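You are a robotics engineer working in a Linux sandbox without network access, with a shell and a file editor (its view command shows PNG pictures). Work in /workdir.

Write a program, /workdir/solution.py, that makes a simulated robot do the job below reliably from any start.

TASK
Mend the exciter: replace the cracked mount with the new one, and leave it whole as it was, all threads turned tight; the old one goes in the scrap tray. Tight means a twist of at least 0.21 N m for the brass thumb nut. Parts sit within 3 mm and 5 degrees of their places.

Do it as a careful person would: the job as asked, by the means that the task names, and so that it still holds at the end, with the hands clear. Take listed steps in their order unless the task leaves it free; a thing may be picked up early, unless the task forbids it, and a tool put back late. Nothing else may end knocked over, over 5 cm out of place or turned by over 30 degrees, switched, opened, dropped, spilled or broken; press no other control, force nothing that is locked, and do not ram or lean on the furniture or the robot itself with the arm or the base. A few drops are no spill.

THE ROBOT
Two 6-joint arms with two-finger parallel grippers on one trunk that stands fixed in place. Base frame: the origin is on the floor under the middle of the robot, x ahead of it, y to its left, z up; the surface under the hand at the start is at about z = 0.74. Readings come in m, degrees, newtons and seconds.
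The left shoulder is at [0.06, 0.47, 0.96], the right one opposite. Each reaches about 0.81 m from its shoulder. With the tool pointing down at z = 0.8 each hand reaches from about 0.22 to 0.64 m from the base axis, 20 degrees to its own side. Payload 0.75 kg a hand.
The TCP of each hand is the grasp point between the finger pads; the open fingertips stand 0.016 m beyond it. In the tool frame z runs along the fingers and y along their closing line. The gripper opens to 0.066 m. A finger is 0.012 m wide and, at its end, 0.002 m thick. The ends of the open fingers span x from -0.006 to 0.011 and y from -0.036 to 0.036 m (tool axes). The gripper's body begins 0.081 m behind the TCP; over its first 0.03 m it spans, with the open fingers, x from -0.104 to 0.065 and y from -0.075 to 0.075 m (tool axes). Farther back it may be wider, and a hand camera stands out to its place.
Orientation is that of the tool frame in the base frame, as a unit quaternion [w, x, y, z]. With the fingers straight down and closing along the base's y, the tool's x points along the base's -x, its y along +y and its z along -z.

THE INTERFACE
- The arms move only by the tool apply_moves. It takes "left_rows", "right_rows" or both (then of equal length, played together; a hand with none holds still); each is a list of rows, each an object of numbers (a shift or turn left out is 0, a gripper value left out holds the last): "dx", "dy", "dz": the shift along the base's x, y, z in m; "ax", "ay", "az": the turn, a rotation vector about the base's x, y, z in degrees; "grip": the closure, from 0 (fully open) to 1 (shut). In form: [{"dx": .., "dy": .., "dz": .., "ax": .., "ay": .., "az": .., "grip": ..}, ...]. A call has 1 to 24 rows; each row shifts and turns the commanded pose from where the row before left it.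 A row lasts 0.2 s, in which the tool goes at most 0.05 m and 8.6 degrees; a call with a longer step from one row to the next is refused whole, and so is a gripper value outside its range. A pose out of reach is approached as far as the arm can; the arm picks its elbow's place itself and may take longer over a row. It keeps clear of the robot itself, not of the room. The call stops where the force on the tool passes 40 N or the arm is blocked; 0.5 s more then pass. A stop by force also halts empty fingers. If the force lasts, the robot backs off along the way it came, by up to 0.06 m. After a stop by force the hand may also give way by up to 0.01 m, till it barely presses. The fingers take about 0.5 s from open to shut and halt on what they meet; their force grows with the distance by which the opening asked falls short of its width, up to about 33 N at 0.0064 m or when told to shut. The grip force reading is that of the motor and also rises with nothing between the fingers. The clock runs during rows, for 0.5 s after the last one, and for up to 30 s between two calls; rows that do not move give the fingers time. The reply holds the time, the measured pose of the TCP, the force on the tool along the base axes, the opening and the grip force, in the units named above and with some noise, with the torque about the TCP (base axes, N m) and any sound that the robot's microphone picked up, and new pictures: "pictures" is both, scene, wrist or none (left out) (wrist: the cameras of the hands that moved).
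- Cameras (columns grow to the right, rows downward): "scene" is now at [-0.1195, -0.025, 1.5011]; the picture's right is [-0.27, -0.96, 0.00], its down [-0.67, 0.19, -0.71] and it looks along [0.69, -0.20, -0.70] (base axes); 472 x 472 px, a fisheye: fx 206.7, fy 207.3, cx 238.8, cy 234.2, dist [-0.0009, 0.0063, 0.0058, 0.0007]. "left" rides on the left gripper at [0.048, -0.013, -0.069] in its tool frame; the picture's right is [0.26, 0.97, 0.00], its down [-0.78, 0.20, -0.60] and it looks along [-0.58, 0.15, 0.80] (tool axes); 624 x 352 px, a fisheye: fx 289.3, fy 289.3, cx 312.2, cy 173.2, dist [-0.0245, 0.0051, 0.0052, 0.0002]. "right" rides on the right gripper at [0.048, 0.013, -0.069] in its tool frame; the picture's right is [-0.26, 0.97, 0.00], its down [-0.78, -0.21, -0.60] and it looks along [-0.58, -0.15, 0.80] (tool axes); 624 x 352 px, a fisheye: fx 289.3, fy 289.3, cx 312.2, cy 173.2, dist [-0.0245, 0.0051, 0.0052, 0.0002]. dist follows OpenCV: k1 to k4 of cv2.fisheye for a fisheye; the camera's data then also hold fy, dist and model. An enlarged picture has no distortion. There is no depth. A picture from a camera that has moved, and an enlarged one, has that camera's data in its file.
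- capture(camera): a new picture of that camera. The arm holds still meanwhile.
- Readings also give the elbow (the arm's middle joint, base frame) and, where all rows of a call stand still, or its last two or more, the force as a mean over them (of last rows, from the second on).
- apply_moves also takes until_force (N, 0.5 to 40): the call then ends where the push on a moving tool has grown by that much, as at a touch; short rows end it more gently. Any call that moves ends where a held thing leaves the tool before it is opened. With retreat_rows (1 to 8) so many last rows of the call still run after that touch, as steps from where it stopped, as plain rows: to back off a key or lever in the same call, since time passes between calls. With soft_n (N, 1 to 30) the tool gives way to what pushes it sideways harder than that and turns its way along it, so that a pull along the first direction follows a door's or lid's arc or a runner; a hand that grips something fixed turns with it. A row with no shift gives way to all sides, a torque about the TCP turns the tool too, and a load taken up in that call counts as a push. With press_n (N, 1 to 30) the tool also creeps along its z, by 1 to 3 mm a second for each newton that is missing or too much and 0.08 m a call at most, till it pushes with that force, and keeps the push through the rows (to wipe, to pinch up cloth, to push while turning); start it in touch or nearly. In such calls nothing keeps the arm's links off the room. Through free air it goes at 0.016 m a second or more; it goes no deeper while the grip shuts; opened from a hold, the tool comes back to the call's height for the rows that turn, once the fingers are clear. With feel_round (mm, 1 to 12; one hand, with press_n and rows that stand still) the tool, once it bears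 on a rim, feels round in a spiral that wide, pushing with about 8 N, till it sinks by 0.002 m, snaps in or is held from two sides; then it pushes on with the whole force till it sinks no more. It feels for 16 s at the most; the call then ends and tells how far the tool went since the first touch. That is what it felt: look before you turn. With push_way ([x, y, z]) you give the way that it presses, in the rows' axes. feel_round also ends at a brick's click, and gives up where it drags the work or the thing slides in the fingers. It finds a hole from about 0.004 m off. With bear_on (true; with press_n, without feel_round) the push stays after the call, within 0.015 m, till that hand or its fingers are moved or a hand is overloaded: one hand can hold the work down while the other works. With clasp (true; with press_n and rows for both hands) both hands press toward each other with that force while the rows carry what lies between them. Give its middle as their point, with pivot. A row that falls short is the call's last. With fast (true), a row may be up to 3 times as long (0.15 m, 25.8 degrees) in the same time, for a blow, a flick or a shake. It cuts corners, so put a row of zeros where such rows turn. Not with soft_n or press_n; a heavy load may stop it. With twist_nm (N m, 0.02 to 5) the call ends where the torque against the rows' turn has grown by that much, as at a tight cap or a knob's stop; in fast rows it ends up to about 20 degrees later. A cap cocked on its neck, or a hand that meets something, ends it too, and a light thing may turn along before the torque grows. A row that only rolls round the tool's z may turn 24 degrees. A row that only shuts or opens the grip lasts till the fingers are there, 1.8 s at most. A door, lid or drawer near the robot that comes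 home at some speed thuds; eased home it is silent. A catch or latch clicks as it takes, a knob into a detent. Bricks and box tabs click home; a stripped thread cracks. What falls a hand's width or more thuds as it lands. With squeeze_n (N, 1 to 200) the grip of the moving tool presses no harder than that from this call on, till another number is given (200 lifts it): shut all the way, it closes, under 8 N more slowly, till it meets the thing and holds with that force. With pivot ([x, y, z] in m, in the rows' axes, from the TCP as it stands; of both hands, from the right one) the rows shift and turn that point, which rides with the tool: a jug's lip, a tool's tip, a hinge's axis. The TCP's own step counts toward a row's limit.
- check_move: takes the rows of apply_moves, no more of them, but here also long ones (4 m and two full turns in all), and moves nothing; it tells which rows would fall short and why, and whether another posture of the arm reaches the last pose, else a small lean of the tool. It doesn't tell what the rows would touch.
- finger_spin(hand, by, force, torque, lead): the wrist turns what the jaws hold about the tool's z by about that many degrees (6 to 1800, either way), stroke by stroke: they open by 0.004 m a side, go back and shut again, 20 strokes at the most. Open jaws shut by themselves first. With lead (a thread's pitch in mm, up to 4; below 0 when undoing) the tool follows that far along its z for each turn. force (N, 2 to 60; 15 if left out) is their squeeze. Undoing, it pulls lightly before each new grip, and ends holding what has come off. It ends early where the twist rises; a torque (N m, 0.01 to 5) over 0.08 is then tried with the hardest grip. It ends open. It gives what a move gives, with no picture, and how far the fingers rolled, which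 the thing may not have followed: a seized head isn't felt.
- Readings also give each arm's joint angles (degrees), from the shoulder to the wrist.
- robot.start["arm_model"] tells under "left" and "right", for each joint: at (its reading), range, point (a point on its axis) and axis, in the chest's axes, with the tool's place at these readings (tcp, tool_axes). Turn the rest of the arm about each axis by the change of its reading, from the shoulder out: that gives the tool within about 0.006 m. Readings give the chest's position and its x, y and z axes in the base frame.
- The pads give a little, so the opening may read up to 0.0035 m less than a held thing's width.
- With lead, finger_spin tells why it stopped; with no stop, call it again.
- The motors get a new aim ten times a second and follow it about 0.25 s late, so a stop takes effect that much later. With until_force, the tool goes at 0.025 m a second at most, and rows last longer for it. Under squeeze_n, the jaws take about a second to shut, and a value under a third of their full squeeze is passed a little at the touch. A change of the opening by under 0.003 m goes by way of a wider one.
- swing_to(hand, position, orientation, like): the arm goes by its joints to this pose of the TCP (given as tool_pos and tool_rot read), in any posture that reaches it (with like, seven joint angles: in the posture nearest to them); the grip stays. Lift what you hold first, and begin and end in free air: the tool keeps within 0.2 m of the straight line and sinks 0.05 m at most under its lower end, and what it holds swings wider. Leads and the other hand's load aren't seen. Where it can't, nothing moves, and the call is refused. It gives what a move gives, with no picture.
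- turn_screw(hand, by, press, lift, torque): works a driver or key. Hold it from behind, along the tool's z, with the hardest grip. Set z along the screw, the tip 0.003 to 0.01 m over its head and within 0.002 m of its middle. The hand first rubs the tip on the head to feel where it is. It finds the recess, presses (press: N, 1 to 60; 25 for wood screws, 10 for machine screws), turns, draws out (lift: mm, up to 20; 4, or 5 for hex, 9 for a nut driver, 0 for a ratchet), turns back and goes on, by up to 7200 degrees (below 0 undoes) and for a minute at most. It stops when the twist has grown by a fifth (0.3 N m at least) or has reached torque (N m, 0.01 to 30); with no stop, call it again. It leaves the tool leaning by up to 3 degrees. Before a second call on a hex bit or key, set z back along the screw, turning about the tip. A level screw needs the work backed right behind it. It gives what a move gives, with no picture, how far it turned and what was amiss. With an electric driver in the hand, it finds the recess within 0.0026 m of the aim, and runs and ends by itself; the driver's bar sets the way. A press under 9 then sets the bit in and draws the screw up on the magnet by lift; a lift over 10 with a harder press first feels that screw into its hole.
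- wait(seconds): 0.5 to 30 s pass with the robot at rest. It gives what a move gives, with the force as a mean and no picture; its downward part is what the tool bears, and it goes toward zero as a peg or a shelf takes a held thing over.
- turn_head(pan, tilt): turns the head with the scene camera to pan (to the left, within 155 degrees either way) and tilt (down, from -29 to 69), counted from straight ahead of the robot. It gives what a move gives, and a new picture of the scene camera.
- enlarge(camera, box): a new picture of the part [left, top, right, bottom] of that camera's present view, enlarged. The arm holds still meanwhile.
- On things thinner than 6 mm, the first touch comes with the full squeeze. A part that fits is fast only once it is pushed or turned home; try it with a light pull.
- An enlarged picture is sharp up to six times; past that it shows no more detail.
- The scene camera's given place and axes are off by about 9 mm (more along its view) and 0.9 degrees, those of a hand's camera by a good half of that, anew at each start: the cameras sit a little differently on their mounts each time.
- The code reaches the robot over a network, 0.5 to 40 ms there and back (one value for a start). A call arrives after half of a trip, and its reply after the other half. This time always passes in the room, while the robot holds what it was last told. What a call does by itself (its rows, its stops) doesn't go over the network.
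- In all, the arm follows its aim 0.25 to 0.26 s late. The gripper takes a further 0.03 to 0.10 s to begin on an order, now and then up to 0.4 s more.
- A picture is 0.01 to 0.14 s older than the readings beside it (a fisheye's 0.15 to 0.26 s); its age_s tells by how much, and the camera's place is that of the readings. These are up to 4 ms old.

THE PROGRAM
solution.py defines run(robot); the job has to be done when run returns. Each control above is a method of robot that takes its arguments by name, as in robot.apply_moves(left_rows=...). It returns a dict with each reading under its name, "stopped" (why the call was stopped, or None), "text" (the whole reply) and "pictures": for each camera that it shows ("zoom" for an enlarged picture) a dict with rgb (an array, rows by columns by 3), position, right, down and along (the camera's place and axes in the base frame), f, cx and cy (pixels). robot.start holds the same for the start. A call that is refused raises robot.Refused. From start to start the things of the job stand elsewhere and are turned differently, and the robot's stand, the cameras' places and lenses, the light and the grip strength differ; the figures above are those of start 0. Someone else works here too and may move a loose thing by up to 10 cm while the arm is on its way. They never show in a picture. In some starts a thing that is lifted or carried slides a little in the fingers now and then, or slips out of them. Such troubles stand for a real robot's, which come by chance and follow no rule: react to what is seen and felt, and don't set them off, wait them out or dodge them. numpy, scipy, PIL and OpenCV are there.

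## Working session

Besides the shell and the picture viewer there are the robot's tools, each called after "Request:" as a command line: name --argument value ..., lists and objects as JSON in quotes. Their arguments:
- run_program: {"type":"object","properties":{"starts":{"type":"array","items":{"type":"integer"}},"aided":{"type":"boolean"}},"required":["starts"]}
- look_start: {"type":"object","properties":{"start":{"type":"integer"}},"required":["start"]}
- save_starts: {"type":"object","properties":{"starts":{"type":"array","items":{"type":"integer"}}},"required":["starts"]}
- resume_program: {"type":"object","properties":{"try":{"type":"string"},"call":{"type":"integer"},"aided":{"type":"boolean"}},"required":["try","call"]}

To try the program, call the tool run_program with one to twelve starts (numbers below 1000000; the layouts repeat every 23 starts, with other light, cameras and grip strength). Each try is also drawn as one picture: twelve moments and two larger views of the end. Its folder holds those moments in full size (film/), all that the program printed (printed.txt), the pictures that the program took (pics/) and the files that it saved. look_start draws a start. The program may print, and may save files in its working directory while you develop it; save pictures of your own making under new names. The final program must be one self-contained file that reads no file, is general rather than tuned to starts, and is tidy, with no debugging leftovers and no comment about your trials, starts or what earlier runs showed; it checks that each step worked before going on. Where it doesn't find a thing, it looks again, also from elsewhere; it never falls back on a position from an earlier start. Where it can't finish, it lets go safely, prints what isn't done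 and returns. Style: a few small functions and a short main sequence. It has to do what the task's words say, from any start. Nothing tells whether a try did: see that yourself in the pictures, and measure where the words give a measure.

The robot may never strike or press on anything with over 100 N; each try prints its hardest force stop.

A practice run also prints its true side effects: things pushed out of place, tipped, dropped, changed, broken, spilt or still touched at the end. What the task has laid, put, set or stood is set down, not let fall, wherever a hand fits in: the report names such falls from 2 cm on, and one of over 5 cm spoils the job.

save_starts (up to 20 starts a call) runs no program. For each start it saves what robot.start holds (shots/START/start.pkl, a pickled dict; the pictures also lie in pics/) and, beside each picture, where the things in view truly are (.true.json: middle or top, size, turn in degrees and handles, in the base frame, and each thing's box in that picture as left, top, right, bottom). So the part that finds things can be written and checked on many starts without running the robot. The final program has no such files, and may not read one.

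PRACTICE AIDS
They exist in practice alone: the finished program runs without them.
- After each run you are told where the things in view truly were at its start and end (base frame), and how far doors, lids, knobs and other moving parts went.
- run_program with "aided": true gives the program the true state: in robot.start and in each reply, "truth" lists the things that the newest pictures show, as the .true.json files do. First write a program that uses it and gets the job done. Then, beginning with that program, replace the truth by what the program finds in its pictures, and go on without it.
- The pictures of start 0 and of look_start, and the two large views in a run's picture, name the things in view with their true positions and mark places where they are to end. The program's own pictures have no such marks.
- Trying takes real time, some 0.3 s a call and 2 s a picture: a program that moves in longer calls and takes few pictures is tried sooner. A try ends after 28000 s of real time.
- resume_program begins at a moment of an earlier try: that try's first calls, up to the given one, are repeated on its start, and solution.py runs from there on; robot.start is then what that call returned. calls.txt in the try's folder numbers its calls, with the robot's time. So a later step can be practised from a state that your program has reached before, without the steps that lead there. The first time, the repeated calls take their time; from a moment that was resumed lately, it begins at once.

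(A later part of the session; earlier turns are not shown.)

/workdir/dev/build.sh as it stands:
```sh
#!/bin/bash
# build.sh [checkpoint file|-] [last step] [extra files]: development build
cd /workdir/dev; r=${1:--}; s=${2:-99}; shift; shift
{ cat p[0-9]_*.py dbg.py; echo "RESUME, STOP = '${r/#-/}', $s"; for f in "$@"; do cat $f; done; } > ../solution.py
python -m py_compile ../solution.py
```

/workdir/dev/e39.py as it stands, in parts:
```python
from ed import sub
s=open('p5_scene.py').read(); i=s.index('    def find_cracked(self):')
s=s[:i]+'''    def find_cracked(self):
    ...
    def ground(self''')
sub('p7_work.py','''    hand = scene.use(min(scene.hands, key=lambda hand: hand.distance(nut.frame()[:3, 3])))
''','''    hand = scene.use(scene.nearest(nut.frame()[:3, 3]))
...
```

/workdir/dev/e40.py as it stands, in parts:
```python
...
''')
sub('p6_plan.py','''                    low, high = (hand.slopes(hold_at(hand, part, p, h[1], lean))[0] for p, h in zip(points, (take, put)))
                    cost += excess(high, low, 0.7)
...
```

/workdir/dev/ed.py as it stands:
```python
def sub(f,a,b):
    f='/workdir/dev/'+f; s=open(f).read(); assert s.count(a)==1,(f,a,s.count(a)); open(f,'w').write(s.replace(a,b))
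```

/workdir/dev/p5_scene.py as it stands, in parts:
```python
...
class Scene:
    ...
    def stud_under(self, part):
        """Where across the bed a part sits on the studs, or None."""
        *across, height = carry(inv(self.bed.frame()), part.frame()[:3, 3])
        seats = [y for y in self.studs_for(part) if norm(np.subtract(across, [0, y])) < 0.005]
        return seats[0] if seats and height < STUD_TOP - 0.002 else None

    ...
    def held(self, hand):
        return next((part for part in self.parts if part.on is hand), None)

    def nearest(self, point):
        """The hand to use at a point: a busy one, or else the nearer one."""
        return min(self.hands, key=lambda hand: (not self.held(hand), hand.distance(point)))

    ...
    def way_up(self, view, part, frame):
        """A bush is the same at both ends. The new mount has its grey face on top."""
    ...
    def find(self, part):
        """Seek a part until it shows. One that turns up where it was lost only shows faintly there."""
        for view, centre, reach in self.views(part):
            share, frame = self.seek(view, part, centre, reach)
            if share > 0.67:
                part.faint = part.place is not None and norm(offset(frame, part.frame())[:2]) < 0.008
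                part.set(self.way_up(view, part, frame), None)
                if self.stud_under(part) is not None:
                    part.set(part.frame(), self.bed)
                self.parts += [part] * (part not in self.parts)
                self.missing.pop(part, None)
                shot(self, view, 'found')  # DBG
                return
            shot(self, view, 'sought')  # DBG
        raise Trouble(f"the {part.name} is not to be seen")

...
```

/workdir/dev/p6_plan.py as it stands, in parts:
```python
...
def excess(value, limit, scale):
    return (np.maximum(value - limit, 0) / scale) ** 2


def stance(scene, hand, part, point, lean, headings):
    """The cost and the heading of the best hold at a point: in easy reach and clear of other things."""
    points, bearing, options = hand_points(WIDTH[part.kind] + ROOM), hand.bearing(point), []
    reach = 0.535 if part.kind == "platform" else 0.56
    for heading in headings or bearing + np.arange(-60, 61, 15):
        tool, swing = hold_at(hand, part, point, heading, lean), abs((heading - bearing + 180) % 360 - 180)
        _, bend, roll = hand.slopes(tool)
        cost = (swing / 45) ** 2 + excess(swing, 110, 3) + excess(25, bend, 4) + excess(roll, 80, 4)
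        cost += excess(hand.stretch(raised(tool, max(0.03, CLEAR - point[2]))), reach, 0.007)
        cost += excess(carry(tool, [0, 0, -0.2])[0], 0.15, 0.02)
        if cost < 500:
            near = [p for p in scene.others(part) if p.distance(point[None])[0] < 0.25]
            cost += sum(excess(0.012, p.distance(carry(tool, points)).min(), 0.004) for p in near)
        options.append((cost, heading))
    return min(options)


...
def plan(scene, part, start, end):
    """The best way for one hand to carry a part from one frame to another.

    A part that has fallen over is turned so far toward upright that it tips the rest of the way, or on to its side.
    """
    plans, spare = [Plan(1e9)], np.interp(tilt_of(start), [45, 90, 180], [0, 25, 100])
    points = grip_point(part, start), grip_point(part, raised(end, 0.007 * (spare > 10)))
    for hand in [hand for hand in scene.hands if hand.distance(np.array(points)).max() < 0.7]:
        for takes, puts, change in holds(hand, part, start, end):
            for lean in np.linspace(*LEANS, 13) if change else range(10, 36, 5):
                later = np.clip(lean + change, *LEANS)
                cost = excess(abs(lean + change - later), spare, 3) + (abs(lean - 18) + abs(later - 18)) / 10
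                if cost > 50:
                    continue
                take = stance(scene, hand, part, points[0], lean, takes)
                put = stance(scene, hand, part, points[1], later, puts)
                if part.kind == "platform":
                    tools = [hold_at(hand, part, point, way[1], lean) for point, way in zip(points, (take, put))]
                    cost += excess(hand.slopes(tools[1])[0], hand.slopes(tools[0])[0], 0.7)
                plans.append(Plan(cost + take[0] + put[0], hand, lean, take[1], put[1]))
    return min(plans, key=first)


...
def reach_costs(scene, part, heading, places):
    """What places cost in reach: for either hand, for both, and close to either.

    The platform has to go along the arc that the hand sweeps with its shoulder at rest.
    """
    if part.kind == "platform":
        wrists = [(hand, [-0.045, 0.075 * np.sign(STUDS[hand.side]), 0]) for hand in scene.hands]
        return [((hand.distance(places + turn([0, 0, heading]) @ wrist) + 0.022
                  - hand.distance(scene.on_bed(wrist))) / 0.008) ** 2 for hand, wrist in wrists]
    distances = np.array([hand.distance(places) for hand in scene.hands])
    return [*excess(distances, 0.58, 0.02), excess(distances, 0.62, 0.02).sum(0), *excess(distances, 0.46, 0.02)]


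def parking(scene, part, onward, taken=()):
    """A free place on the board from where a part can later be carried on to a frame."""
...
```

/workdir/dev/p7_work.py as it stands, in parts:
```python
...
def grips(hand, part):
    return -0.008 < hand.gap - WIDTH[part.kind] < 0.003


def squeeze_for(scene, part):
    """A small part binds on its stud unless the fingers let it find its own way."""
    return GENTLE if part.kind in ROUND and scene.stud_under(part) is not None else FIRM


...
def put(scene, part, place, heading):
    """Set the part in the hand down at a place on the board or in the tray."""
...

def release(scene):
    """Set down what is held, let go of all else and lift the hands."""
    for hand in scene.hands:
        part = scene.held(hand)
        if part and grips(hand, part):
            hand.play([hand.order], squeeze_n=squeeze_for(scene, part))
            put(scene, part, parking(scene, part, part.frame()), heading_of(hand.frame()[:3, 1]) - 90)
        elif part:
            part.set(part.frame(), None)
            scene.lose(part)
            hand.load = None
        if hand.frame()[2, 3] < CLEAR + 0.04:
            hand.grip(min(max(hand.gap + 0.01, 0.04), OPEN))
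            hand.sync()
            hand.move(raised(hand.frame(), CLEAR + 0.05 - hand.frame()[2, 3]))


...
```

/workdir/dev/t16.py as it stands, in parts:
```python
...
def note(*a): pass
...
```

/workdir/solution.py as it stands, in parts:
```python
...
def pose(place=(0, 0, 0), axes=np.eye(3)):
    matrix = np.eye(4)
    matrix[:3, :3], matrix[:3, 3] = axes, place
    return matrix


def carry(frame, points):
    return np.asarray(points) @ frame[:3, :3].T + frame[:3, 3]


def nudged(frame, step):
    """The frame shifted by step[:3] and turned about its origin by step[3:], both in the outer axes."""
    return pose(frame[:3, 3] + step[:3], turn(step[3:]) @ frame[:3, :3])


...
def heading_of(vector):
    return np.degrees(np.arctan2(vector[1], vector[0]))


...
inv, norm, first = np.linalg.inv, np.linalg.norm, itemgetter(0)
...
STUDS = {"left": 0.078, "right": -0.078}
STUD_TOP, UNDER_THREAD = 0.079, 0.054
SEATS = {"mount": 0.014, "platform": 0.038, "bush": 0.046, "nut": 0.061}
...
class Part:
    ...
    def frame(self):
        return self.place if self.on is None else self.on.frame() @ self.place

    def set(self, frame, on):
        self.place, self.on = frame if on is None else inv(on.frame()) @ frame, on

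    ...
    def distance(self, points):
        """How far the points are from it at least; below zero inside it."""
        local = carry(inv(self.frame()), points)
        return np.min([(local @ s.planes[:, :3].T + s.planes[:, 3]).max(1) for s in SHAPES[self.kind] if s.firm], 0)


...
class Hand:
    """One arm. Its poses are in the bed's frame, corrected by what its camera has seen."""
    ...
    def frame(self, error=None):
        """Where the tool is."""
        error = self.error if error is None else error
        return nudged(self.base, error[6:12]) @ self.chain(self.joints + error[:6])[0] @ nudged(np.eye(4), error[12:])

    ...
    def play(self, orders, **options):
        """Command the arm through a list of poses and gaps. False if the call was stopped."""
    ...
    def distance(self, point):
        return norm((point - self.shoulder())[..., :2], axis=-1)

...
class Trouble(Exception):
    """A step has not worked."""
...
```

```bash
cd /workdir/dev; cat > e41.py <<'EOF'
from ed import sub
sub('p5_scene.py','''    def nearest(self, point):''','''    def hands_for(self, part):
        return [part.on] if isinstance(part.on, Hand) else self.hands

    def nearest(self, point):''')
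sub('p5_scene.py','norm(np.subtract(across, [0, y])) < 0.005]','norm(np.subtract(across, [0, y])) < 0.012]')
sub('p5_scene.py','''                if self.stud_under(part) is not None:
                    part.set(part.frame(), self.bed)
''','''                if self.stud_under(part) is not None:
                    part.place, part.on = pose((0, self.stud_under(part), frame[2, 3])), self.bed
''')
sub('p5_scene.py','''                part.set(self.way_up(view, part, frame), None)
''','''                frame = self.way_up(view, part, frame)
                part.set(frame, None)
''')
sub('p6_plan.py','''        cost += excess(carry(tool, [0, 0, -0.2])[0], 0.15, 0.02)
''','''        cost += excess(carry(tool, [0, 0, -0.2])[0], 0.15, 0.02) + excess(hand.distance(point), 0.655, 0.005)
''')
sub('p6_plan.py','for hand in [hand for hand in scene.hands if hand.distance','for hand in [hand for hand in scene.hands_for(part) if hand.distance')
sub('p6_plan.py','''np.sign(STUDS[hand.side]), 0]) for hand in scene.hands]''','''np.sign(STUDS[hand.side]), 0]) for hand in scene.hands_for(part)]''')
sub('p6_plan.py','''    distances = np.array([hand.distance(places) for hand in scene.hands])
    return [*excess(distances, 0.58, 0.02), excess(distances, 0.62, 0.02).sum(0), *excess(distances, 0.46, 0.02)]
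''','''    distances = np.array([hand.distance(places) for hand in scene.hands_for(part)])
    far = [*excess(distances, 0.58, 0.02), excess(distances, 0.62, 0.02).sum(0)] if len(distances) > 1 else []
    return [*far, *excess(distances, 0.46, 0.02)]
''')
sub('p7_work.py','''def release(scene):''','''def set_aside(scene, hand, part):
    """Put what a hand holds on the board, once it is known where the other things are."""
    hand.play([hand.order], squeeze_n=squeeze_for(scene, part))
    with suppress(Trouble):
        for other in [other for other in scene.missing if other is not part]:
            scene.find(other)
    place = parking(scene, part, part.frame())
    put(scene, part, place, plan(scene, part, part.frame(), place.frame()).put)


def nearly_seated(scene, part):
    return scene.stud_under(part) is not None and part.frame()[2, 3] < SEATS[part.kind] + 0.012


def release(scene):''')
sub('p7_work.py','''        if part and grips(hand, part):
            hand.play([hand.order], squeeze_n=squeeze_for(scene, part))
            put(scene, part, parking(scene, part, part.frame()), heading_of(hand.frame()[:3, 1]) - 90)
''','''        if part and grips(hand, part) and not nearly_seated(scene, part):
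            set_aside(scene, hand, part)
''')
EOF
python e41.py; cat > faults.py <<'EOF'
START = int(os.getcwd().split('start')[-1])
FAULTS = {
 186: ['shut:mount', 'tray', 'nip'],            # layout 2
 130: ['lifted:left mount', 'believe:platform'],  # 15
 119: ['shut:platform', 'slide:platform', 'spin'],  # 4
 116: ['lifted:platform', 'slide:bush', 'right'],   # 1
 115: ['right', 'slip_on:nut'],  # 0
 127: ['right', 'tray', 'slip_on:platform'],  # 12
 120: ['bed', 'shut:nut'],  # 5
 122: ['bed12', 'slip_on:mount'],  # 7
}.get(START, [])
def fire(key, part=None):
    for f in FAULTS:
        a, _, b = f.partition(':')
        if a == key and (not b or part.name.endswith(b)):
            FAULTS.remove(f); note('FAULT', f); print('FAULT', f); return True
def wrap(name, before=None, after=None):
    real = globals()[name]
    def f(*a, **k):
        if before: before(*a)
        out = real(*a, **k)
        if after: after(*a)
        return out
    f.__name__ = name; globals()[name] = f
def boom(key, part=None):
    if fire(key, part): raise Trouble('injected')
_move = Hand.move
def move(self, goal, pace=0.025, touching=False):
    part = SCENE[0].held(self) if SCENE else None
    if part and pace == 0.012: boom('shut', part)
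    _move(self, goal, pace, touching)
    if part and pace == 0.012: boom('lifted', part)
Hand.move = move; SCENE = []
def experiment(scene): SCENE.append(scene)
def _put(scene, part, place, heading):
    if place.on is scene.tray and fire('tray'): scene.tray.place = pose((0.05, -0.04, 0)) @ scene.tray.place
wrap('put', _put)
def _put_on(scene, part, y):
    if fire('believe', part): part.place = nudged(part.place, np.array([-0.03, 0.06 * np.sign(part.place[1, 3]), 0, 0, 0, 20]))
    if part is scene.platform and fire('bed12'): scene.bed.place = nudged(scene.bed.place, np.array([0.02, 0.02, 0, 0, 0, 5]))
wrap('put_on', _put_on)
def _take_off(scene, part, y):
    if part.name == 'left nut' and fire('bed'): scene.bed.place = nudged(scene.bed.place, np.array([0.04, 0.05, 0, 0, 0, 10]))
wrap('take_off', _take_off)
wrap('nip', None, lambda *a: boom('nip'))
wrap('spin', None, lambda *a: boom('spin'))
wrap('slip_on', None, lambda scene, part, *a: boom('slip_on', part))
wrap('slide_down', None, lambda scene, part, y, heading, height: height != UNDER_THREAD and boom('slide', part))
def _scrap(scene):
    if fire('right'): scene.cracked = scene.mounts[1]
wrap('scrap', _scrap)
EOF
./build.sh - 99 faults.py; cp ../solution.py build039.txt; python t16.py 0 2 10 15 > /tmp/a.txt & python t16.py 7 9 12 14 > /tmp/b.txt; wait; cat /tmp/a.txt /tmp/b.txt;  python -c "
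print([ (s, s%23) for s in (186,130,119,116,115,127,120,122,94)])"
```

```text
 0 [0.495, -0.085] -90 |0,-150 8r15 |90,-80 11r15 |0,180 9l25 |50,240 13l25 |P 90,-220 4r20 s504,490/12r10 s497,533 |M 2r25 |M 2l25
 2 [0.493, -0.011] -91 |120,-280 6r15 |0,-150 10r10 |0,180 6l15 |70,200 9l15 |P 100,-150 5r30 s528,501/18r30 s501,533 |M -20,10^ 1l20 0r20 |M 0l20
10 [0.549, 0.152] -89 |80,260 8l25 |10,280 12l20 |120,300 6l15 |-30,300 9l10 |P 50,180 2l15 s520,502/6l30 s449,501 |M -50,-150 3l25 7r30 |M 0l15
15 [0.494, -0.011] -89 |120,-300 6r15 |0,-150 10r10 |0,180 6l15 |70,180 9l15 |P 100,-170 8r30 s531,500/12r30 s500,535 |M -20,10^ 1l20 0r20 |M 0l15
 7 [0.493, -0.077] -90 |0,-150 8r10 |90,-80 12r15 |0,180 8l25 |50,230 12l25 |P 90,-220 4r20 s507,490/8r10 s497,537 |M 2r25 |M 1l25
 9 [0.499, -0.079] -92 |0,-150 8r10 |90,-80 12r15 |0,180 9l25 |40,240 13l25 |P 100,-220 3r20 s510,482/8r10 s500,540 |M 2r25 |M 3l25
12 [0.553, 0.139] -91 |80,260 8l25 |10,280 13l25 |-40,300 7l15 |40,240 10l10 |P 50,170 2l20 s522,500/6l30 s465,513 |M -50,-150 4l30 6r25 |M 0l15
14 [0.49, -0.072] -91 |0,-150 8r10 |90,-80 11r15 |0,180 8l25 |50,230 12l25 |P 100,-220 3r20 s508,480/7r10 s498,538 |M 2r25 |M 2l25
[(186, 2), (130, 15), (119, 4), (116, 1), (115, 0), (127, 12), (120, 5), (122, 7), (94, 2)]
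```

Request:
run_program --starts '[186,130,119,116,115,127,120,122,94,144,146,155]' --aided true

```text
start 186: the program ran to its end; ended at 1761 s after 889 calls; force stops 0; side effects: none; picture: runs/039_start186/film.png
truly, at the start (base frame, m): exciter bed middle [0.493, -0.011, 0.791], turned -91.0 degrees; motor platform middle [0.493, -0.011, 0.817], turned -91.0 degrees; mount middle [0.379, 0.029, 0.759], turned -176.0 degrees; top bush middle [0.494, 0.067, 0.805], turned -91.0 degrees; mount middle [0.492, -0.089, 0.778], turned -91.0 degrees; top bush middle [0.492, -0.089, 0.805], turned -91.0 degrees; brass thumb nut middle [0.494, 0.067, 0.82], turned -91.0 degrees; brass thumb nut middle [0.492, -0.089, 0.82], turned -91.0 degrees; cracked mount middle [0.494, 0.067, 0.778], turned -91.0 degrees; scrap tray top [0.465, -0.256, 0.756], turned -91.0 degrees; exciter repair board middle [0.528, -0.012, 0.746], turned -91.0 degrees; scrap tray middle [0.465, -0.256, 0.767], turned -91.0 degrees
truly, at the end (base frame, m): exciter bed middle [0.497, -0.01, 0.791], turned -90.0 degrees; motor platform middle [0.497, -0.009, 0.817], turned -91.0 degrees; top bush middle [0.497, 0.068, 0.805], turned -92.0 degrees; mount middle [0.496, -0.088, 0.778], turned -90.0 degrees; top bush middle [0.497, -0.087, 0.805], turned -89.0 degrees; brass thumb nut middle [0.497, 0.068, 0.82], turned 137.0 degrees; brass thumb nut middle [0.496, -0.088, 0.82], turned 167.0 degrees; cracked mount middle [0.468, -0.255, 0.768], turned -102.0 degrees; scrap tray top [0.468, -0.254, 0.756], turned -91.0 degrees; scrap tray middle [0.468, -0.254, 0.767], turned -91.0 degrees
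FAULT shut:mount
Could not put the cracked mount in the tray: injected.
FAULT tray
Could not put the cracked mount in the tray: the tray is not where it was.
FAULT nip
Could not screw on the left nut: injected.
The left nut is tight: 0.41 N m.
The right nut is tight: 0.34 N m.
all done

start 130: the program ran to its end; ended at 1548 s after 776 calls; force stops 0; side effects: none; picture: runs/039_start130/film.png
truly, at the start (base frame, m): exciter bed middle [0.494, -0.011, 0.791], turned -89.0 degrees; motor platform middle [0.494, -0.011, 0.817], turned -89.0 degrees; mount middle [0.441, 0.282, 0.764], turned 23.0 degrees; top bush middle [0.492, 0.067, 0.805], turned -89.0 degrees; mount middle [0.496, -0.089, 0.778], turned -89.0 degrees; top bush middle [0.496, -0.089, 0.805], turned -89.0 degrees; brass thumb nut middle [0.492, 0.067, 0.82], turned -89.0 degrees; brass thumb nut middle [0.496, -0.089, 0.82], turned -89.0 degrees; cracked mount middle [0.492, 0.067, 0.778], turned -89.0 degrees; scrap tray top [0.474, -0.256, 0.756], turned -89.0 degrees; scrap tray middle [0.474, -0.256, 0.767], turned -89.0 degrees; exciter repair board middle [0.529, -0.01, 0.746], turned -89.0 degrees
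truly, at the end (base frame, m): exciter bed middle [0.497, -0.01, 0.791], turned -88.0 degrees; motor platform middle [0.498, -0.009, 0.817], turned -88.0 degrees; mount middle [0.494, 0.068, 0.778], turned 11.0 degrees; top bush middle [0.494, 0.068, 0.805], turned -88.0 degrees; mount middle [0.5, -0.088, 0.778], turned -88.0 degrees; top bush middle [0.5, -0.087, 0.805], turned -87.0 degrees; brass thumb nut middle [0.494, 0.068, 0.82], turned 142.0 degrees; brass thumb nut middle [0.5, -0.088, 0.82], turned 133.0 degrees; cracked mount middle [0.474, -0.254, 0.768], turned -146.0 degrees; scrap tray top [0.477, -0.255, 0.756], turned -89.0 degrees; scrap tray middle [0.477, -0.255, 0.767], turned -89.0 degrees
FAULT lifted:left mount
Could not put the cracked mount in the tray: injected.
FAULT believe:platform
Could not put on the platform: the platform is not where it was.
The left nut is tight: 0.41 N m.
The right nut is tight: 0.36 N m.
all done

start 119: the program ran to its end; ended at 1674 s after 832 calls; force stops 0; side effects: none; picture: runs/039_start119/film.png
truly, at the start (base frame, m): exciter bed middle [0.495, 0.015, 0.791], turned -90.0 degrees; motor platform middle [0.495, 0.015, 0.817], turned -90.0 degrees; mount middle [0.381, 0.269, 0.759], turned 67.0 degrees; top bush middle [0.495, 0.093, 0.805], turned -90.0 degrees; mount middle [0.495, -0.063, 0.778], turned -90.0 degrees; top bush middle [0.495, -0.063, 0.805], turned -90.0 degrees; brass thumb nut middle [0.495, 0.093, 0.82], turned -90.0 degrees; brass thumb nut middle [0.495, -0.063, 0.82], turned -90.0 degrees; cracked mount middle [0.495, 0.093, 0.778], turned -90.0 degrees; scrap tray top [0.47, -0.23, 0.756], turned -90.0 degrees; scrap tray middle [0.47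, -0.23, 0.767], turned -90.0 degrees; exciter repair board middle [0.53, 0.015, 0.746], turned -90.0 degrees
truly, at the end (base frame, m): exciter bed middle [0.499, 0.015, 0.791], turned -90.0 degrees; motor platform middle [0.499, 0.014, 0.817], turned -90.0 degrees; mount middle [0.5, 0.092, 0.778], turned 26.0 degrees; top bush middle [0.499, 0.092, 0.805], turned -90.0 degrees; mount middle [0.498, -0.063, 0.778], turned -90.0 degrees; brass thumb nut middle [0.499, 0.093, 0.82], turned 141.0 degrees; cracked mount middle [0.474, -0.227, 0.768], turned -115.0 degrees; scrap tray top [0.474, -0.228, 0.756], turned -90.0 degrees; scrap tray middle [0.474, -0.228, 0.767], turned -90.0 degrees
FAULT spin
Could not take off the right nut: injected.
FAULT shut:platform
Could not take off the platform: injected.
FAULT slide:platform
Could not put on the platform: injected.
The left nut is tight: 0.37 N m.
The right nut is tight: 0.44 N m.
all done

start 116: the program ran to its end; ended at 1656 s after 837 calls; force stops 0; side effects: none; picture: runs/039_start116/film.png
truly, at the start (base frame, m): exciter bed middle [0.494, 0.021, 0.791], turned -92.0 degrees; motor platform middle [0.494, 0.021, 0.817], turned -92.0 degrees; mount middle [0.393, 0.286, 0.761], turned -104.0 degrees; top bush middle [0.496, 0.099, 0.805], turned -92.0 degrees; mount middle [0.492, -0.057, 0.778], turned -92.0 degrees; top bush middle [0.492, -0.057, 0.805], turned -92.0 degrees; brass thumb nut middle [0.496, 0.099, 0.82], turned -92.0 degrees; brass thumb nut middle [0.492, -0.057, 0.82], turned -92.0 degrees; cracked mount middle [0.496, 0.099, 0.778], turned -92.0 degrees; scrap tray top [0.462, -0.223, 0.756], turned -92.0 degrees; exciter repair board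 middle [0.529, 0.02, 0.746], turned -92.0 degrees; scrap tray middle [0.462, -0.223, 0.767], turned -92.0 degrees
truly, at the end (base frame, m): exciter bed middle [0.503, 0.02, 0.791], turned -90.0 degrees; motor platform middle [0.503, 0.019, 0.817], turned -90.0 degrees; mount middle [0.503, -0.058, 0.778], turned -75.0 degrees; top bush middle [0.503, 0.097, 0.805], turned -95.0 degrees; mount middle [0.466, -0.222, 0.768], turned -120.0 degrees; brass thumb nut middle [0.503, 0.098, 0.82], turned 147.0 degrees; brass thumb nut middle [0.503, -0.058, 0.82], turned 136.0 degrees; cracked mount middle [0.503, 0.098, 0.778], turned -90.0 degrees; scrap tray top [0.466, -0.221, 0.756], turned -91.0 degrees; scrap tray middle [0.466, -0.221, 0.767], turned -91.0 degrees
FAULT lifted:platform
Could not take off the platform: injected.
FAULT right
FAULT slide:bush
Could not put on the left bush: injected.
The left nut is tight: 0.40 N m.
The right nut is tight: 0.36 N m.
all done

start 115: the program ran to its end; ended at 1777 s after 890 calls; force stops 0; side effects: none; picture: runs/039_start115/film.png
truly, at the start (base frame, m): exciter bed middle [0.495, -0.085, 0.791], turned -90.0 degrees; motor platform middle [0.495, -0.085, 0.817], turned -90.0 degrees; mount middle [0.381, 0.117, 0.759], turned -5.0 degrees; top bush middle [0.495, -0.007, 0.805], turned -90.0 degrees; mount middle [0.495, -0.163, 0.778], turned -90.0 degrees; top bush middle [0.495, -0.163, 0.805], turned -90.0 degrees; brass thumb nut middle [0.495, -0.007, 0.82], turned -90.0 degrees; brass thumb nut middle [0.495, -0.163, 0.82], turned -90.0 degrees; cracked mount middle [0.495, -0.007, 0.778], turned -90.0 degrees; scrap tray top [0.47, -0.33, 0.756], turned -90.0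 degrees; exciter repair board middle [0.53, -0.085, 0.746], turned -90.0 degrees; scrap tray middle [0.47, -0.33, 0.767], turned -90.0 degrees
truly, at the end (base frame, m): exciter bed middle [0.498, -0.084, 0.791], turned -90.0 degrees; motor platform middle [0.498, -0.083, 0.817], turned -90.0 degrees; top bush middle [0.498, -0.006, 0.805], turned -89.0 degrees; mount middle [0.469, -0.328, 0.768], turned -107.0 degrees; top bush middle [0.499, -0.161, 0.805], turned -89.0 degrees; brass thumb nut middle [0.497, -0.006, 0.82], turned 135.0 degrees; brass thumb nut middle [0.498, -0.162, 0.82], turned -155.0 degrees; cracked mount middle [0.497, -0.006, 0.778], turned -90.0 degrees; scrap tray top [0.472, -0.329, 0.756], turned -90.0 degrees; scrap tray middle [0.472, -0.329, 0.767], turned -90.0 degrees
FAULT right
FAULT slip_on:nut
Could not screw on the left nut: injected.
The left nut is tight: 0.36 N m.
The right nut is tight: 0.37 N m.
all done

start 127: the program ran to its end; ended at 5 s after 2 calls; force stops 0; side effects: none; picture: runs/039_start127/film.png
truly, at the start (base frame, m): exciter bed middle [0.553, 0.139, 0.791], turned -91.0 degrees; motor platform middle [0.553, 0.139, 0.817], turned -91.0 degrees; mount middle [0.48, 0.4, 0.764], turned 108.0 degrees; top bush middle [0.554, 0.217, 0.805], turned -91.0 degrees; mount middle [0.552, 0.061, 0.778], turned -91.0 degrees; top bush middle [0.552, 0.061, 0.805], turned -91.0 degrees; brass thumb nut middle [0.554, 0.217, 0.82], turned -91.0 degrees; brass thumb nut middle [0.552, 0.061, 0.82], turned -91.0 degrees; cracked mount middle [0.554, 0.217, 0.778], turned -91.0 degrees; scrap tray top [0.523, -0.106, 0.756], turned -91.0 degrees; scrap tray middle [0.523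, -0.106, 0.767], turned -91.0 degrees; exciter repair board middle [0.588, 0.138, 0.746], turned -91.0 degrees
truly, at the end (base frame, m): exciter bed middle [0.553, 0.139, 0.791], turned -91.0 degrees; motor platform middle [0.553, 0.139, 0.817], turned -91.0 degrees; mount middle [0.48, 0.4, 0.764], turned 108.0 degrees; top bush middle [0.554, 0.217, 0.805], turned -91.0 degrees; mount middle [0.552, 0.061, 0.778], turned -91.0 degrees; top bush middle [0.552, 0.061, 0.805], turned -91.0 degrees; brass thumb nut middle [0.554, 0.217, 0.82], turned -91.0 degrees; brass thumb nut middle [0.552, 0.061, 0.82], turned -91.0 degrees; cracked mount middle [0.554, 0.217, 0.778], turned -91.0 degrees; scrap tray top [0.523, -0.106, 0.756], turned -91.0 degrees; scrap tray middle [0.523, -0.106, 0.767], turned -91.0 degrees; exciter repair board middle [0.588, 0.138, 0.746], turned -91.0 degrees
Could not find the exciter: a pose is out of the right arm's reach.
Could not find the exciter: a pose is out of the right arm's reach.
Could not find the exciter: a pose is out of the right arm's reach.
Could not find the exciter: a pose is out of the right arm's reach.
Could not find the exciter: a pose is out of the right arm's reach.
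Could not find the exciter: a pose is out of the right arm's reach.
Could not find the exciter: a pose is out of the right arm's reach.
Could not find the exciter: a pose is out of the right arm's reach.
Could not find the exciter: a pose is out of the right arm's reach.
Could not find the exciter: a pose is out of the right arm's reach.
FAILED find the exciter p(scene, k, None)
                            ~~~~~~~^^^^^^^^^^^^^^^^^^^^^
  File "solution.py", line 1374, in attempt
    raise Trouble(f"trying to {words} fails again and again")
<run_path>.Trouble: trying to find the exciter fails again and again

start 120: the program ran to its end; ended at 3035 s after 1089 calls; force stops 0; side effects: none; picture: runs/039_start120/film.png
truly, at the start (base frame, m): exciter bed middle [0.49, 0.025, 0.791], turned -91.0 degrees; motor platform middle [0.49, 0.025, 0.817], turned -91.0 degrees; mount middle [0.423, 0.294, 0.764], turned 13.0 degrees; top bush middle [0.492, 0.103, 0.805], turned -91.0 degrees; mount middle [0.489, -0.053, 0.778], turned -91.0 degrees; top bush middle [0.489, -0.053, 0.805], turned -91.0 degrees; brass thumb nut middle [0.492, 0.103, 0.82], turned -91.0 degrees; brass thumb nut middle [0.489, -0.053, 0.82], turned -91.0 degrees; cracked mount middle [0.492, 0.103, 0.778], turned -91.0 degrees; scrap tray top [0.46, -0.219, 0.756], turned -91.0 degrees; scrap tray middle [0.46, -0.219, 0.767], turned -91.0 degrees; exciter repair board middle [0.525, 0.024, 0.746], turned -91.0 degrees
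truly, at the end (base frame, m): exciter bed middle [0.496, 0.023, 0.791], turned -93.0 degrees; motor platform middle [0.495, 0.02, 0.811], turned -92.0 degrees; mount middle [0.499, 0.101, 0.778], turned 27.0 degrees; top bush middle [0.636, 0.249, 0.759], turned -69.0 degrees; mount middle [0.46, -0.219, 0.768], turned -120.0 degrees; top bush middle [0.575, -0.256, 0.759], turned -126.0 degrees; brass thumb nut middle [0.479, 0.197, 0.759], turned -61.0 degrees; brass thumb nut middle [0.565, -0.184, 0.759], turned 53.0 degrees; cracked mount middle [0.393, -0.081, 0.764], turned -112.0 degrees; scrap tray top [0.463, -0.218, 0.756], turned -91.0 degrees; exciter repair board middle [0.526, 0.024, 0.746], turned -91.0 degrees; scrap tray middle [0.463, -0.218, 0.767], turned -91.0 degrees; red t-shirt middle [0.786, 0.385, 0.751]; exciter leaflet middle [0.784, -0.018, 0.873], turned -91.0 degrees
FAULT shut:nut
Could not take off the right nut: injected.
FAULT bed
Could not put the cracked mount in the tray: the left mount is not where it was.
Could not put the cracked mount in the tray: the left mount is not where it was.
Could not put on the new mount: the new mount is not where it was.
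Could not put on the platform: the platform is not where it was.
Could not put on the platform: the platform is not to be seen.
Could not put on the platform: the platform is not to be seen.
Could not put on the platform: the platform is not to be seen.
Could not put on the platform: the platform is not to be seen.
Could not put on the platform: the platform is not to be seen.
Could not put on the platform: the platform is not to be seen.
Could not put on the platform: the platform is not to be seen.
Could not put on the platform: the platform is not to be seen.
Could not put on the platform: the platform is not to be seen.
FAILED put on the platform cene, k, None)
                            ~~~~~~~^^^^^^^^^^^^^^^^^^^^^
  File "solution.py", line 1374, in attempt
    raise Trouble(f"trying to {words} fails again and again")
<run_path>.Trouble: trying to put on the platform fails again and again

start 122: the program ran to its end; ended at 1059 s after 573 calls; force stops 0; side effects: none; picture: runs/039_start122/film.png
truly, at the start (base frame, m): exciter bed middle [0.493, -0.077, 0.791], turned -90.0 degrees; motor platform middle [0.493, -0.077, 0.817], turned -90.0 degrees; mount middle [0.461, 0.203, 0.764], turned 117.0 degrees; top bush middle [0.494, 0.001, 0.805], turned -90.0 degrees; mount middle [0.493, -0.155, 0.778], turned -90.0 degrees; top bush middle [0.493, -0.155, 0.805], turned -90.0 degrees; brass thumb nut middle [0.494, 0.001, 0.82], turned -90.0 degrees; brass thumb nut middle [0.493, -0.155, 0.82], turned -90.0 degrees; cracked mount middle [0.494, 0.001, 0.778], turned -90.0 degrees; scrap tray top [0.466, -0.321, 0.756], turned -90.0 degrees; scrap tray middle [0.466, -0.321, 0.767], turned -90.0 degrees; exciter repair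 board middle [0.528, -0.077, 0.746], turned -90.0 degrees
truly, at the end (base frame, m): exciter bed middle [0.494, -0.075, 0.791], turned -90.0 degrees; motor platform middle [0.612, -0.255, 0.779], turned -106.0 degrees; mount middle [0.494, 0.003, 0.778], turned 133.0 degrees; top bush middle [0.545, 0.153, 0.759], turned -71.0 degrees; mount middle [0.494, -0.154, 0.778], turned -89.0 degrees; top bush middle [0.454, -0.225, 0.759], turned -49.0 degrees; brass thumb nut middle [0.494, 0.104, 0.759], turned -21.0 degrees; brass thumb nut middle [0.505, -0.227, 0.759], turned -113.0 degrees; cracked mount middle [0.469, -0.32, 0.768], turned -147.0 degrees; scrap tray top [0.468, -0.321, 0.756], turned -90.0 degrees; scrap tray middle [0.468, -0.321, 0.767], turned -90.0 degrees; exciter repair board middle [0.529, -0.077, 0.746], turned -90.0 degrees; exciter leaflet middle [0.783, -0.118, 0.873], turned -89.0 degrees; folded blue t-shirt middle [0.742, -0.549, 0.779], turned 91.0 degrees; green t-shirt middle [0.76, -0.549, 0.801]; shirt board middle [0.745, -0.55, 0.744], turned -90.0 degrees
FAULT slip_on:mount
Could not put on the new mount: injected.
FAULT bed12
Could not put on the platform: the platform is not where it was.
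Could not put on the platform: a pose is out of the right arm's reach.
Could not put on the platform: a pose is out of the right arm's reach.
Could not put on the platform: a pose is out of the right arm's reach.
Could not put on the platform: a pose is out of the right arm's reach.
Could not put on the platform: a pose is out of the right arm's reach.
Could not put on the platform: a pose is out of the right arm's reach.
Could not put on the platform: a pose is out of the right arm's reach.
Could not put on the platform: a pose is out of the right arm's reach.
Could not put on the platform: a pose is out of the right arm's reach.
FAILED put on the platform cene, k, None)
                            ~~~~~~~^^^^^^^^^^^^^^^^^^^^^
  File "solution.py", line 1374, in attempt
    raise Trouble(f"trying to {words} fails again and again")
<run_path>.Trouble: trying to put on the platform fails again and again

start 94: the program ran to its end; ended at 1536 s after 735 calls; force stops 0; side effects: none; picture: runs/039_start94/film.png
truly, at the start (base frame, m): exciter bed middle [0.493, -0.011, 0.791], turned -91.0 degrees; motor platform middle [0.493, -0.011, 0.817], turned -91.0 degrees; mount middle [0.379, 0.029, 0.759], turned -176.0 degrees; top bush middle [0.494, 0.067, 0.805], turned -91.0 degrees; mount middle [0.492, -0.089, 0.778], turned -91.0 degrees; top bush middle [0.492, -0.089, 0.805], turned -91.0 degrees; brass thumb nut middle [0.494, 0.067, 0.82], turned -91.0 degrees; cracked mount middle [0.494, 0.067, 0.778], turned -91.0 degrees; scrap tray top [0.465, -0.256, 0.756], turned -91.0 degrees; scrap tray middle [0.465, -0.256, 0.767], turned -91.0 degrees; exciter repair board middle [0.528, -0.012, 0.746], turned -91.0 degrees
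truly, at the end (base frame, m): exciter bed middle [0.497, -0.012, 0.791], turned -92.0 degrees; motor platform middle [0.498, -0.012, 0.817], turned -92.0 degrees; mount middle [0.501, 0.065, 0.778], turned -45.0 degrees; top bush middle [0.5, 0.066, 0.805], turned -113.0 degrees; mount middle [0.494, -0.09, 0.778], turned -92.0 degrees; top bush middle [0.495, -0.09, 0.805], turned -90.0 degrees; brass thumb nut middle [0.5, 0.066, 0.82], turned 136.0 degrees; brass thumb nut middle [0.494, -0.09, 0.82], turned 134.0 degrees; cracked mount middle [0.466, -0.256, 0.768], turned -118.0 degrees; scrap tray top [0.468, -0.255, 0.756], turned -90.0 degrees; scrap tray middle [0.468, -0.255, 0.767], turned -90.0 degrees
Could not put on the new mount: the new mount is not where it was.
The left nut is tight: 0.38 N m.
The right nut is tight: 0.36 N m.
all done

start 144: the program ran to its end; ended at 1557 s after 804 calls; force stops 0; side effects: none; picture: runs/039_start144/film.png
truly, at the start (base frame, m): exciter bed middle [0.493, 0.014, 0.791], turned -90.0 degrees; motor platform middle [0.493, 0.014, 0.817], turned -90.0 degrees; mount middle [0.392, 0.273, 0.764], turned 158.0 degrees; top bush middle [0.492, 0.092, 0.805], turned -90.0 degrees; mount middle [0.493, -0.064, 0.778], turned -90.0 degrees; top bush middle [0.493, -0.064, 0.805], turned -90.0 degrees; brass thumb nut middle [0.492, 0.092, 0.82], turned -90.0 degrees; brass thumb nut middle [0.493, -0.064, 0.82], turned -90.0 degrees; cracked mount middle [0.492, 0.092, 0.778], turned -90.0 degrees; scrap tray top [0.469, -0.232, 0.756], turned -90.0 degrees; scrap tray middle [0.469, -0.232, 0.767], turned -90.0 degrees; exciter repair board middle [0.528, 0.014, 0.746],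 turned -90.0 degrees
truly, at the end (base frame, m): exciter bed middle [0.495, 0.014, 0.791], turned -89.0 degrees; motor platform middle [0.494, 0.014, 0.817], turned -89.0 degrees; mount middle [0.494, 0.092, 0.778], turned 178.0 degrees; top bush middle [0.494, 0.092, 0.805], turned -91.0 degrees; mount middle [0.496, -0.064, 0.778], turned -89.0 degrees; top bush middle [0.496, -0.063, 0.805], turned -89.0 degrees; brass thumb nut middle [0.494, 0.092, 0.82], turned -156.0 degrees; brass thumb nut middle [0.496, -0.064, 0.82], turned 119.0 degrees; cracked mount middle [0.473, -0.229, 0.768], turned -144.0 degrees; scrap tray top [0.472, -0.23, 0.756], turned -90.0 degrees; scrap tray middle [0.472, -0.23, 0.767], turned -90.0 degrees
The left nut is tight: 0.34 N m.
The right nut is tight: 0.37 N m.
all done

start 146: the program ran to its end; ended at 1569 s after 822 calls; force stops 0; side effects: none; picture: runs/039_start146/film.png
truly, at the start (base frame, m): exciter bed middle [0.492, 0.024, 0.791], turned -90.0 degrees; motor platform middle [0.492, 0.024, 0.817], turned -90.0 degrees; mount middle [0.453, 0.277, 0.764], turned -54.0 degrees; top bush middle [0.493, 0.102, 0.805], turned -90.0 degrees; mount middle [0.491, -0.054, 0.778], turned -90.0 degrees; top bush middle [0.491, -0.054, 0.805], turned -90.0 degrees; brass thumb nut middle [0.493, 0.102, 0.82], turned -90.0 degrees; brass thumb nut middle [0.491, -0.054, 0.82], turned -90.0 degrees; scrap tray top [0.465, -0.221, 0.756], turned -90.0 degrees; scrap tray middle [0.465, -0.221, 0.767], turned -90.0 degrees; exciter repair board middle [0.527, 0.024, 0.746], turned -90.0 degrees
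truly, at the end (base frame, m): exciter bed middle [0.504, 0.024, 0.791], turned -89.0 degrees; motor platform middle [0.505, 0.023, 0.817], turned -89.0 degrees; mount middle [0.504, 0.101, 0.778], turned -63.0 degrees; top bush middle [0.504, 0.101, 0.805], turned -91.0 degrees; mount middle [0.505, -0.054, 0.778], turned -89.0 degrees; brass thumb nut middle [0.503, 0.102, 0.82], turned 143.0 degrees; cracked mount middle [0.468, -0.219, 0.768], turned -102.0 degrees; scrap tray top [0.466, -0.22, 0.756], turned -90.0 degrees; scrap tray middle [0.466, -0.22, 0.767], turned -90.0 degrees
The left nut is tight: 0.42 N m.
The right nut is tight: 0.38 N m.
all done

start 155: the program ran to its end; ended at 1595 s after 808 calls; force stops 0; side effects: none; picture: runs/039_start155/film.png
truly, at the start (base frame, m): exciter bed middle [0.495, 0.023, 0.791], turned -89.0 degrees; motor platform middle [0.495, 0.023, 0.817], turned -89.0 degrees; mount middle [0.448, 0.288, 0.764], turned 84.0 degrees; top bush middle [0.493, 0.101, 0.805], turned -89.0 degrees; mount middle [0.497, -0.055, 0.778], turned -89.0 degrees; top bush middle [0.497, -0.055, 0.805], turned -89.0 degrees; brass thumb nut middle [0.493, 0.101, 0.82], turned -89.0 degrees; brass thumb nut middle [0.497, -0.055, 0.82], turned -89.0 degrees; cracked mount middle [0.493, 0.101, 0.778], turned -89.0 degrees; scrap tray top [0.476, -0.223, 0.756], turned -89.0 degrees; scrap tray middle [0.476, -0.223, 0.767], turned -89.0 degrees; exciter repair board middle [0.53, 0.024, 0.746], turned -89.0 degrees
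truly, at the end (base frame, m): exciter bed middle [0.51, 0.029, 0.791], turned -84.0 degrees; motor platform middle [0.51, 0.029, 0.817], turned -84.0 degrees; top bush middle [0.502, 0.106, 0.805], turned -91.0 degrees; mount middle [0.518, -0.048, 0.778], turned -84.0 degrees; brass thumb nut middle [0.501, 0.107, 0.82], turned -170.0 degrees; cracked mount middle [0.477, -0.222, 0.768], turned -116.0 degrees; scrap tray top [0.48, -0.221, 0.756], turned -89.0 degrees; scrap tray middle [0.48, -0.221, 0.767], turned -89.0 degrees
Could not take off the left bush: the left hand was stopped in row 8 (left hand): the held thing left the tool; the commanded pose is now the measured one.
The left nut is tight: 0.44 N m.
The right nut is tight: 0.38 N m.
all done
```

```bash
cd /workdir/dev; ls; cat build.sh final.sh; wc -l p*.py
```

```text
bak036
bak037
base.py
build.sh
build036.txt
build037.txt
build038.txt
build039.txt
dbg.py
drift.py
e1.py
e10.py
e11.py
e12.py
e13.py
e14.py
e15.py
e16.py
e17.py
e2.py
e3.py
e37.py
e38.py
e39.py
e4.py
e40.py
e41.py
e5.py
e6.py
e7.py
e8.py
e9.py
ed.py
faults.py
feels.py
final.sh
loc.pkl
m.png
m2.png
mont.py
nips.py
old_p4_hand.txt
old_x3.txt
over.py
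p1_geom.py
p2_view.py
p3_parts.py
p4_hand.py
p5_scene.py
p6_plan.py
p7_work.py
plot.py
stalls.py
sumr.py
t1.py
t10.py
t11.py
t12.py
t13.py
t14.py
t15.py
t16.py
t17.py
t2.out
t2.py
t3.out
t3.py
t4.py
t5.py
t6.py
t7.py
t8.py
t9.py
vt.py
x1.py
x2.py
x3.py
x4.py
x5.py
x6.py
#!/bin/bash
# build.sh [checkpoint file|-] [last step] [extra files]: development build
cd /workdir/dev; r=${1:--}; s=${2:-99}; shift; shift
{ cat p[0-9]_*.py dbg.py; echo "RESUME, STOP = '${r/#-/}', $s"; for f in "$@"; do cat $f; done; } > ../solution.py
python -m py_compile ../solution.py
#!/bin/bash
cd /workdir/dev; cat p[0-9]_*.py | grep -v '# DBG$' > ../solution.py; python -m py_compile ../solution.py
   98 p1_geom.py
  148 p2_view.py
   62 p3_parts.py
  256 p4_hand.py
  297 p5_scene.py
  125 p6_plan.py
  417 p7_work.py
   17 plot.py
 1420 total
```

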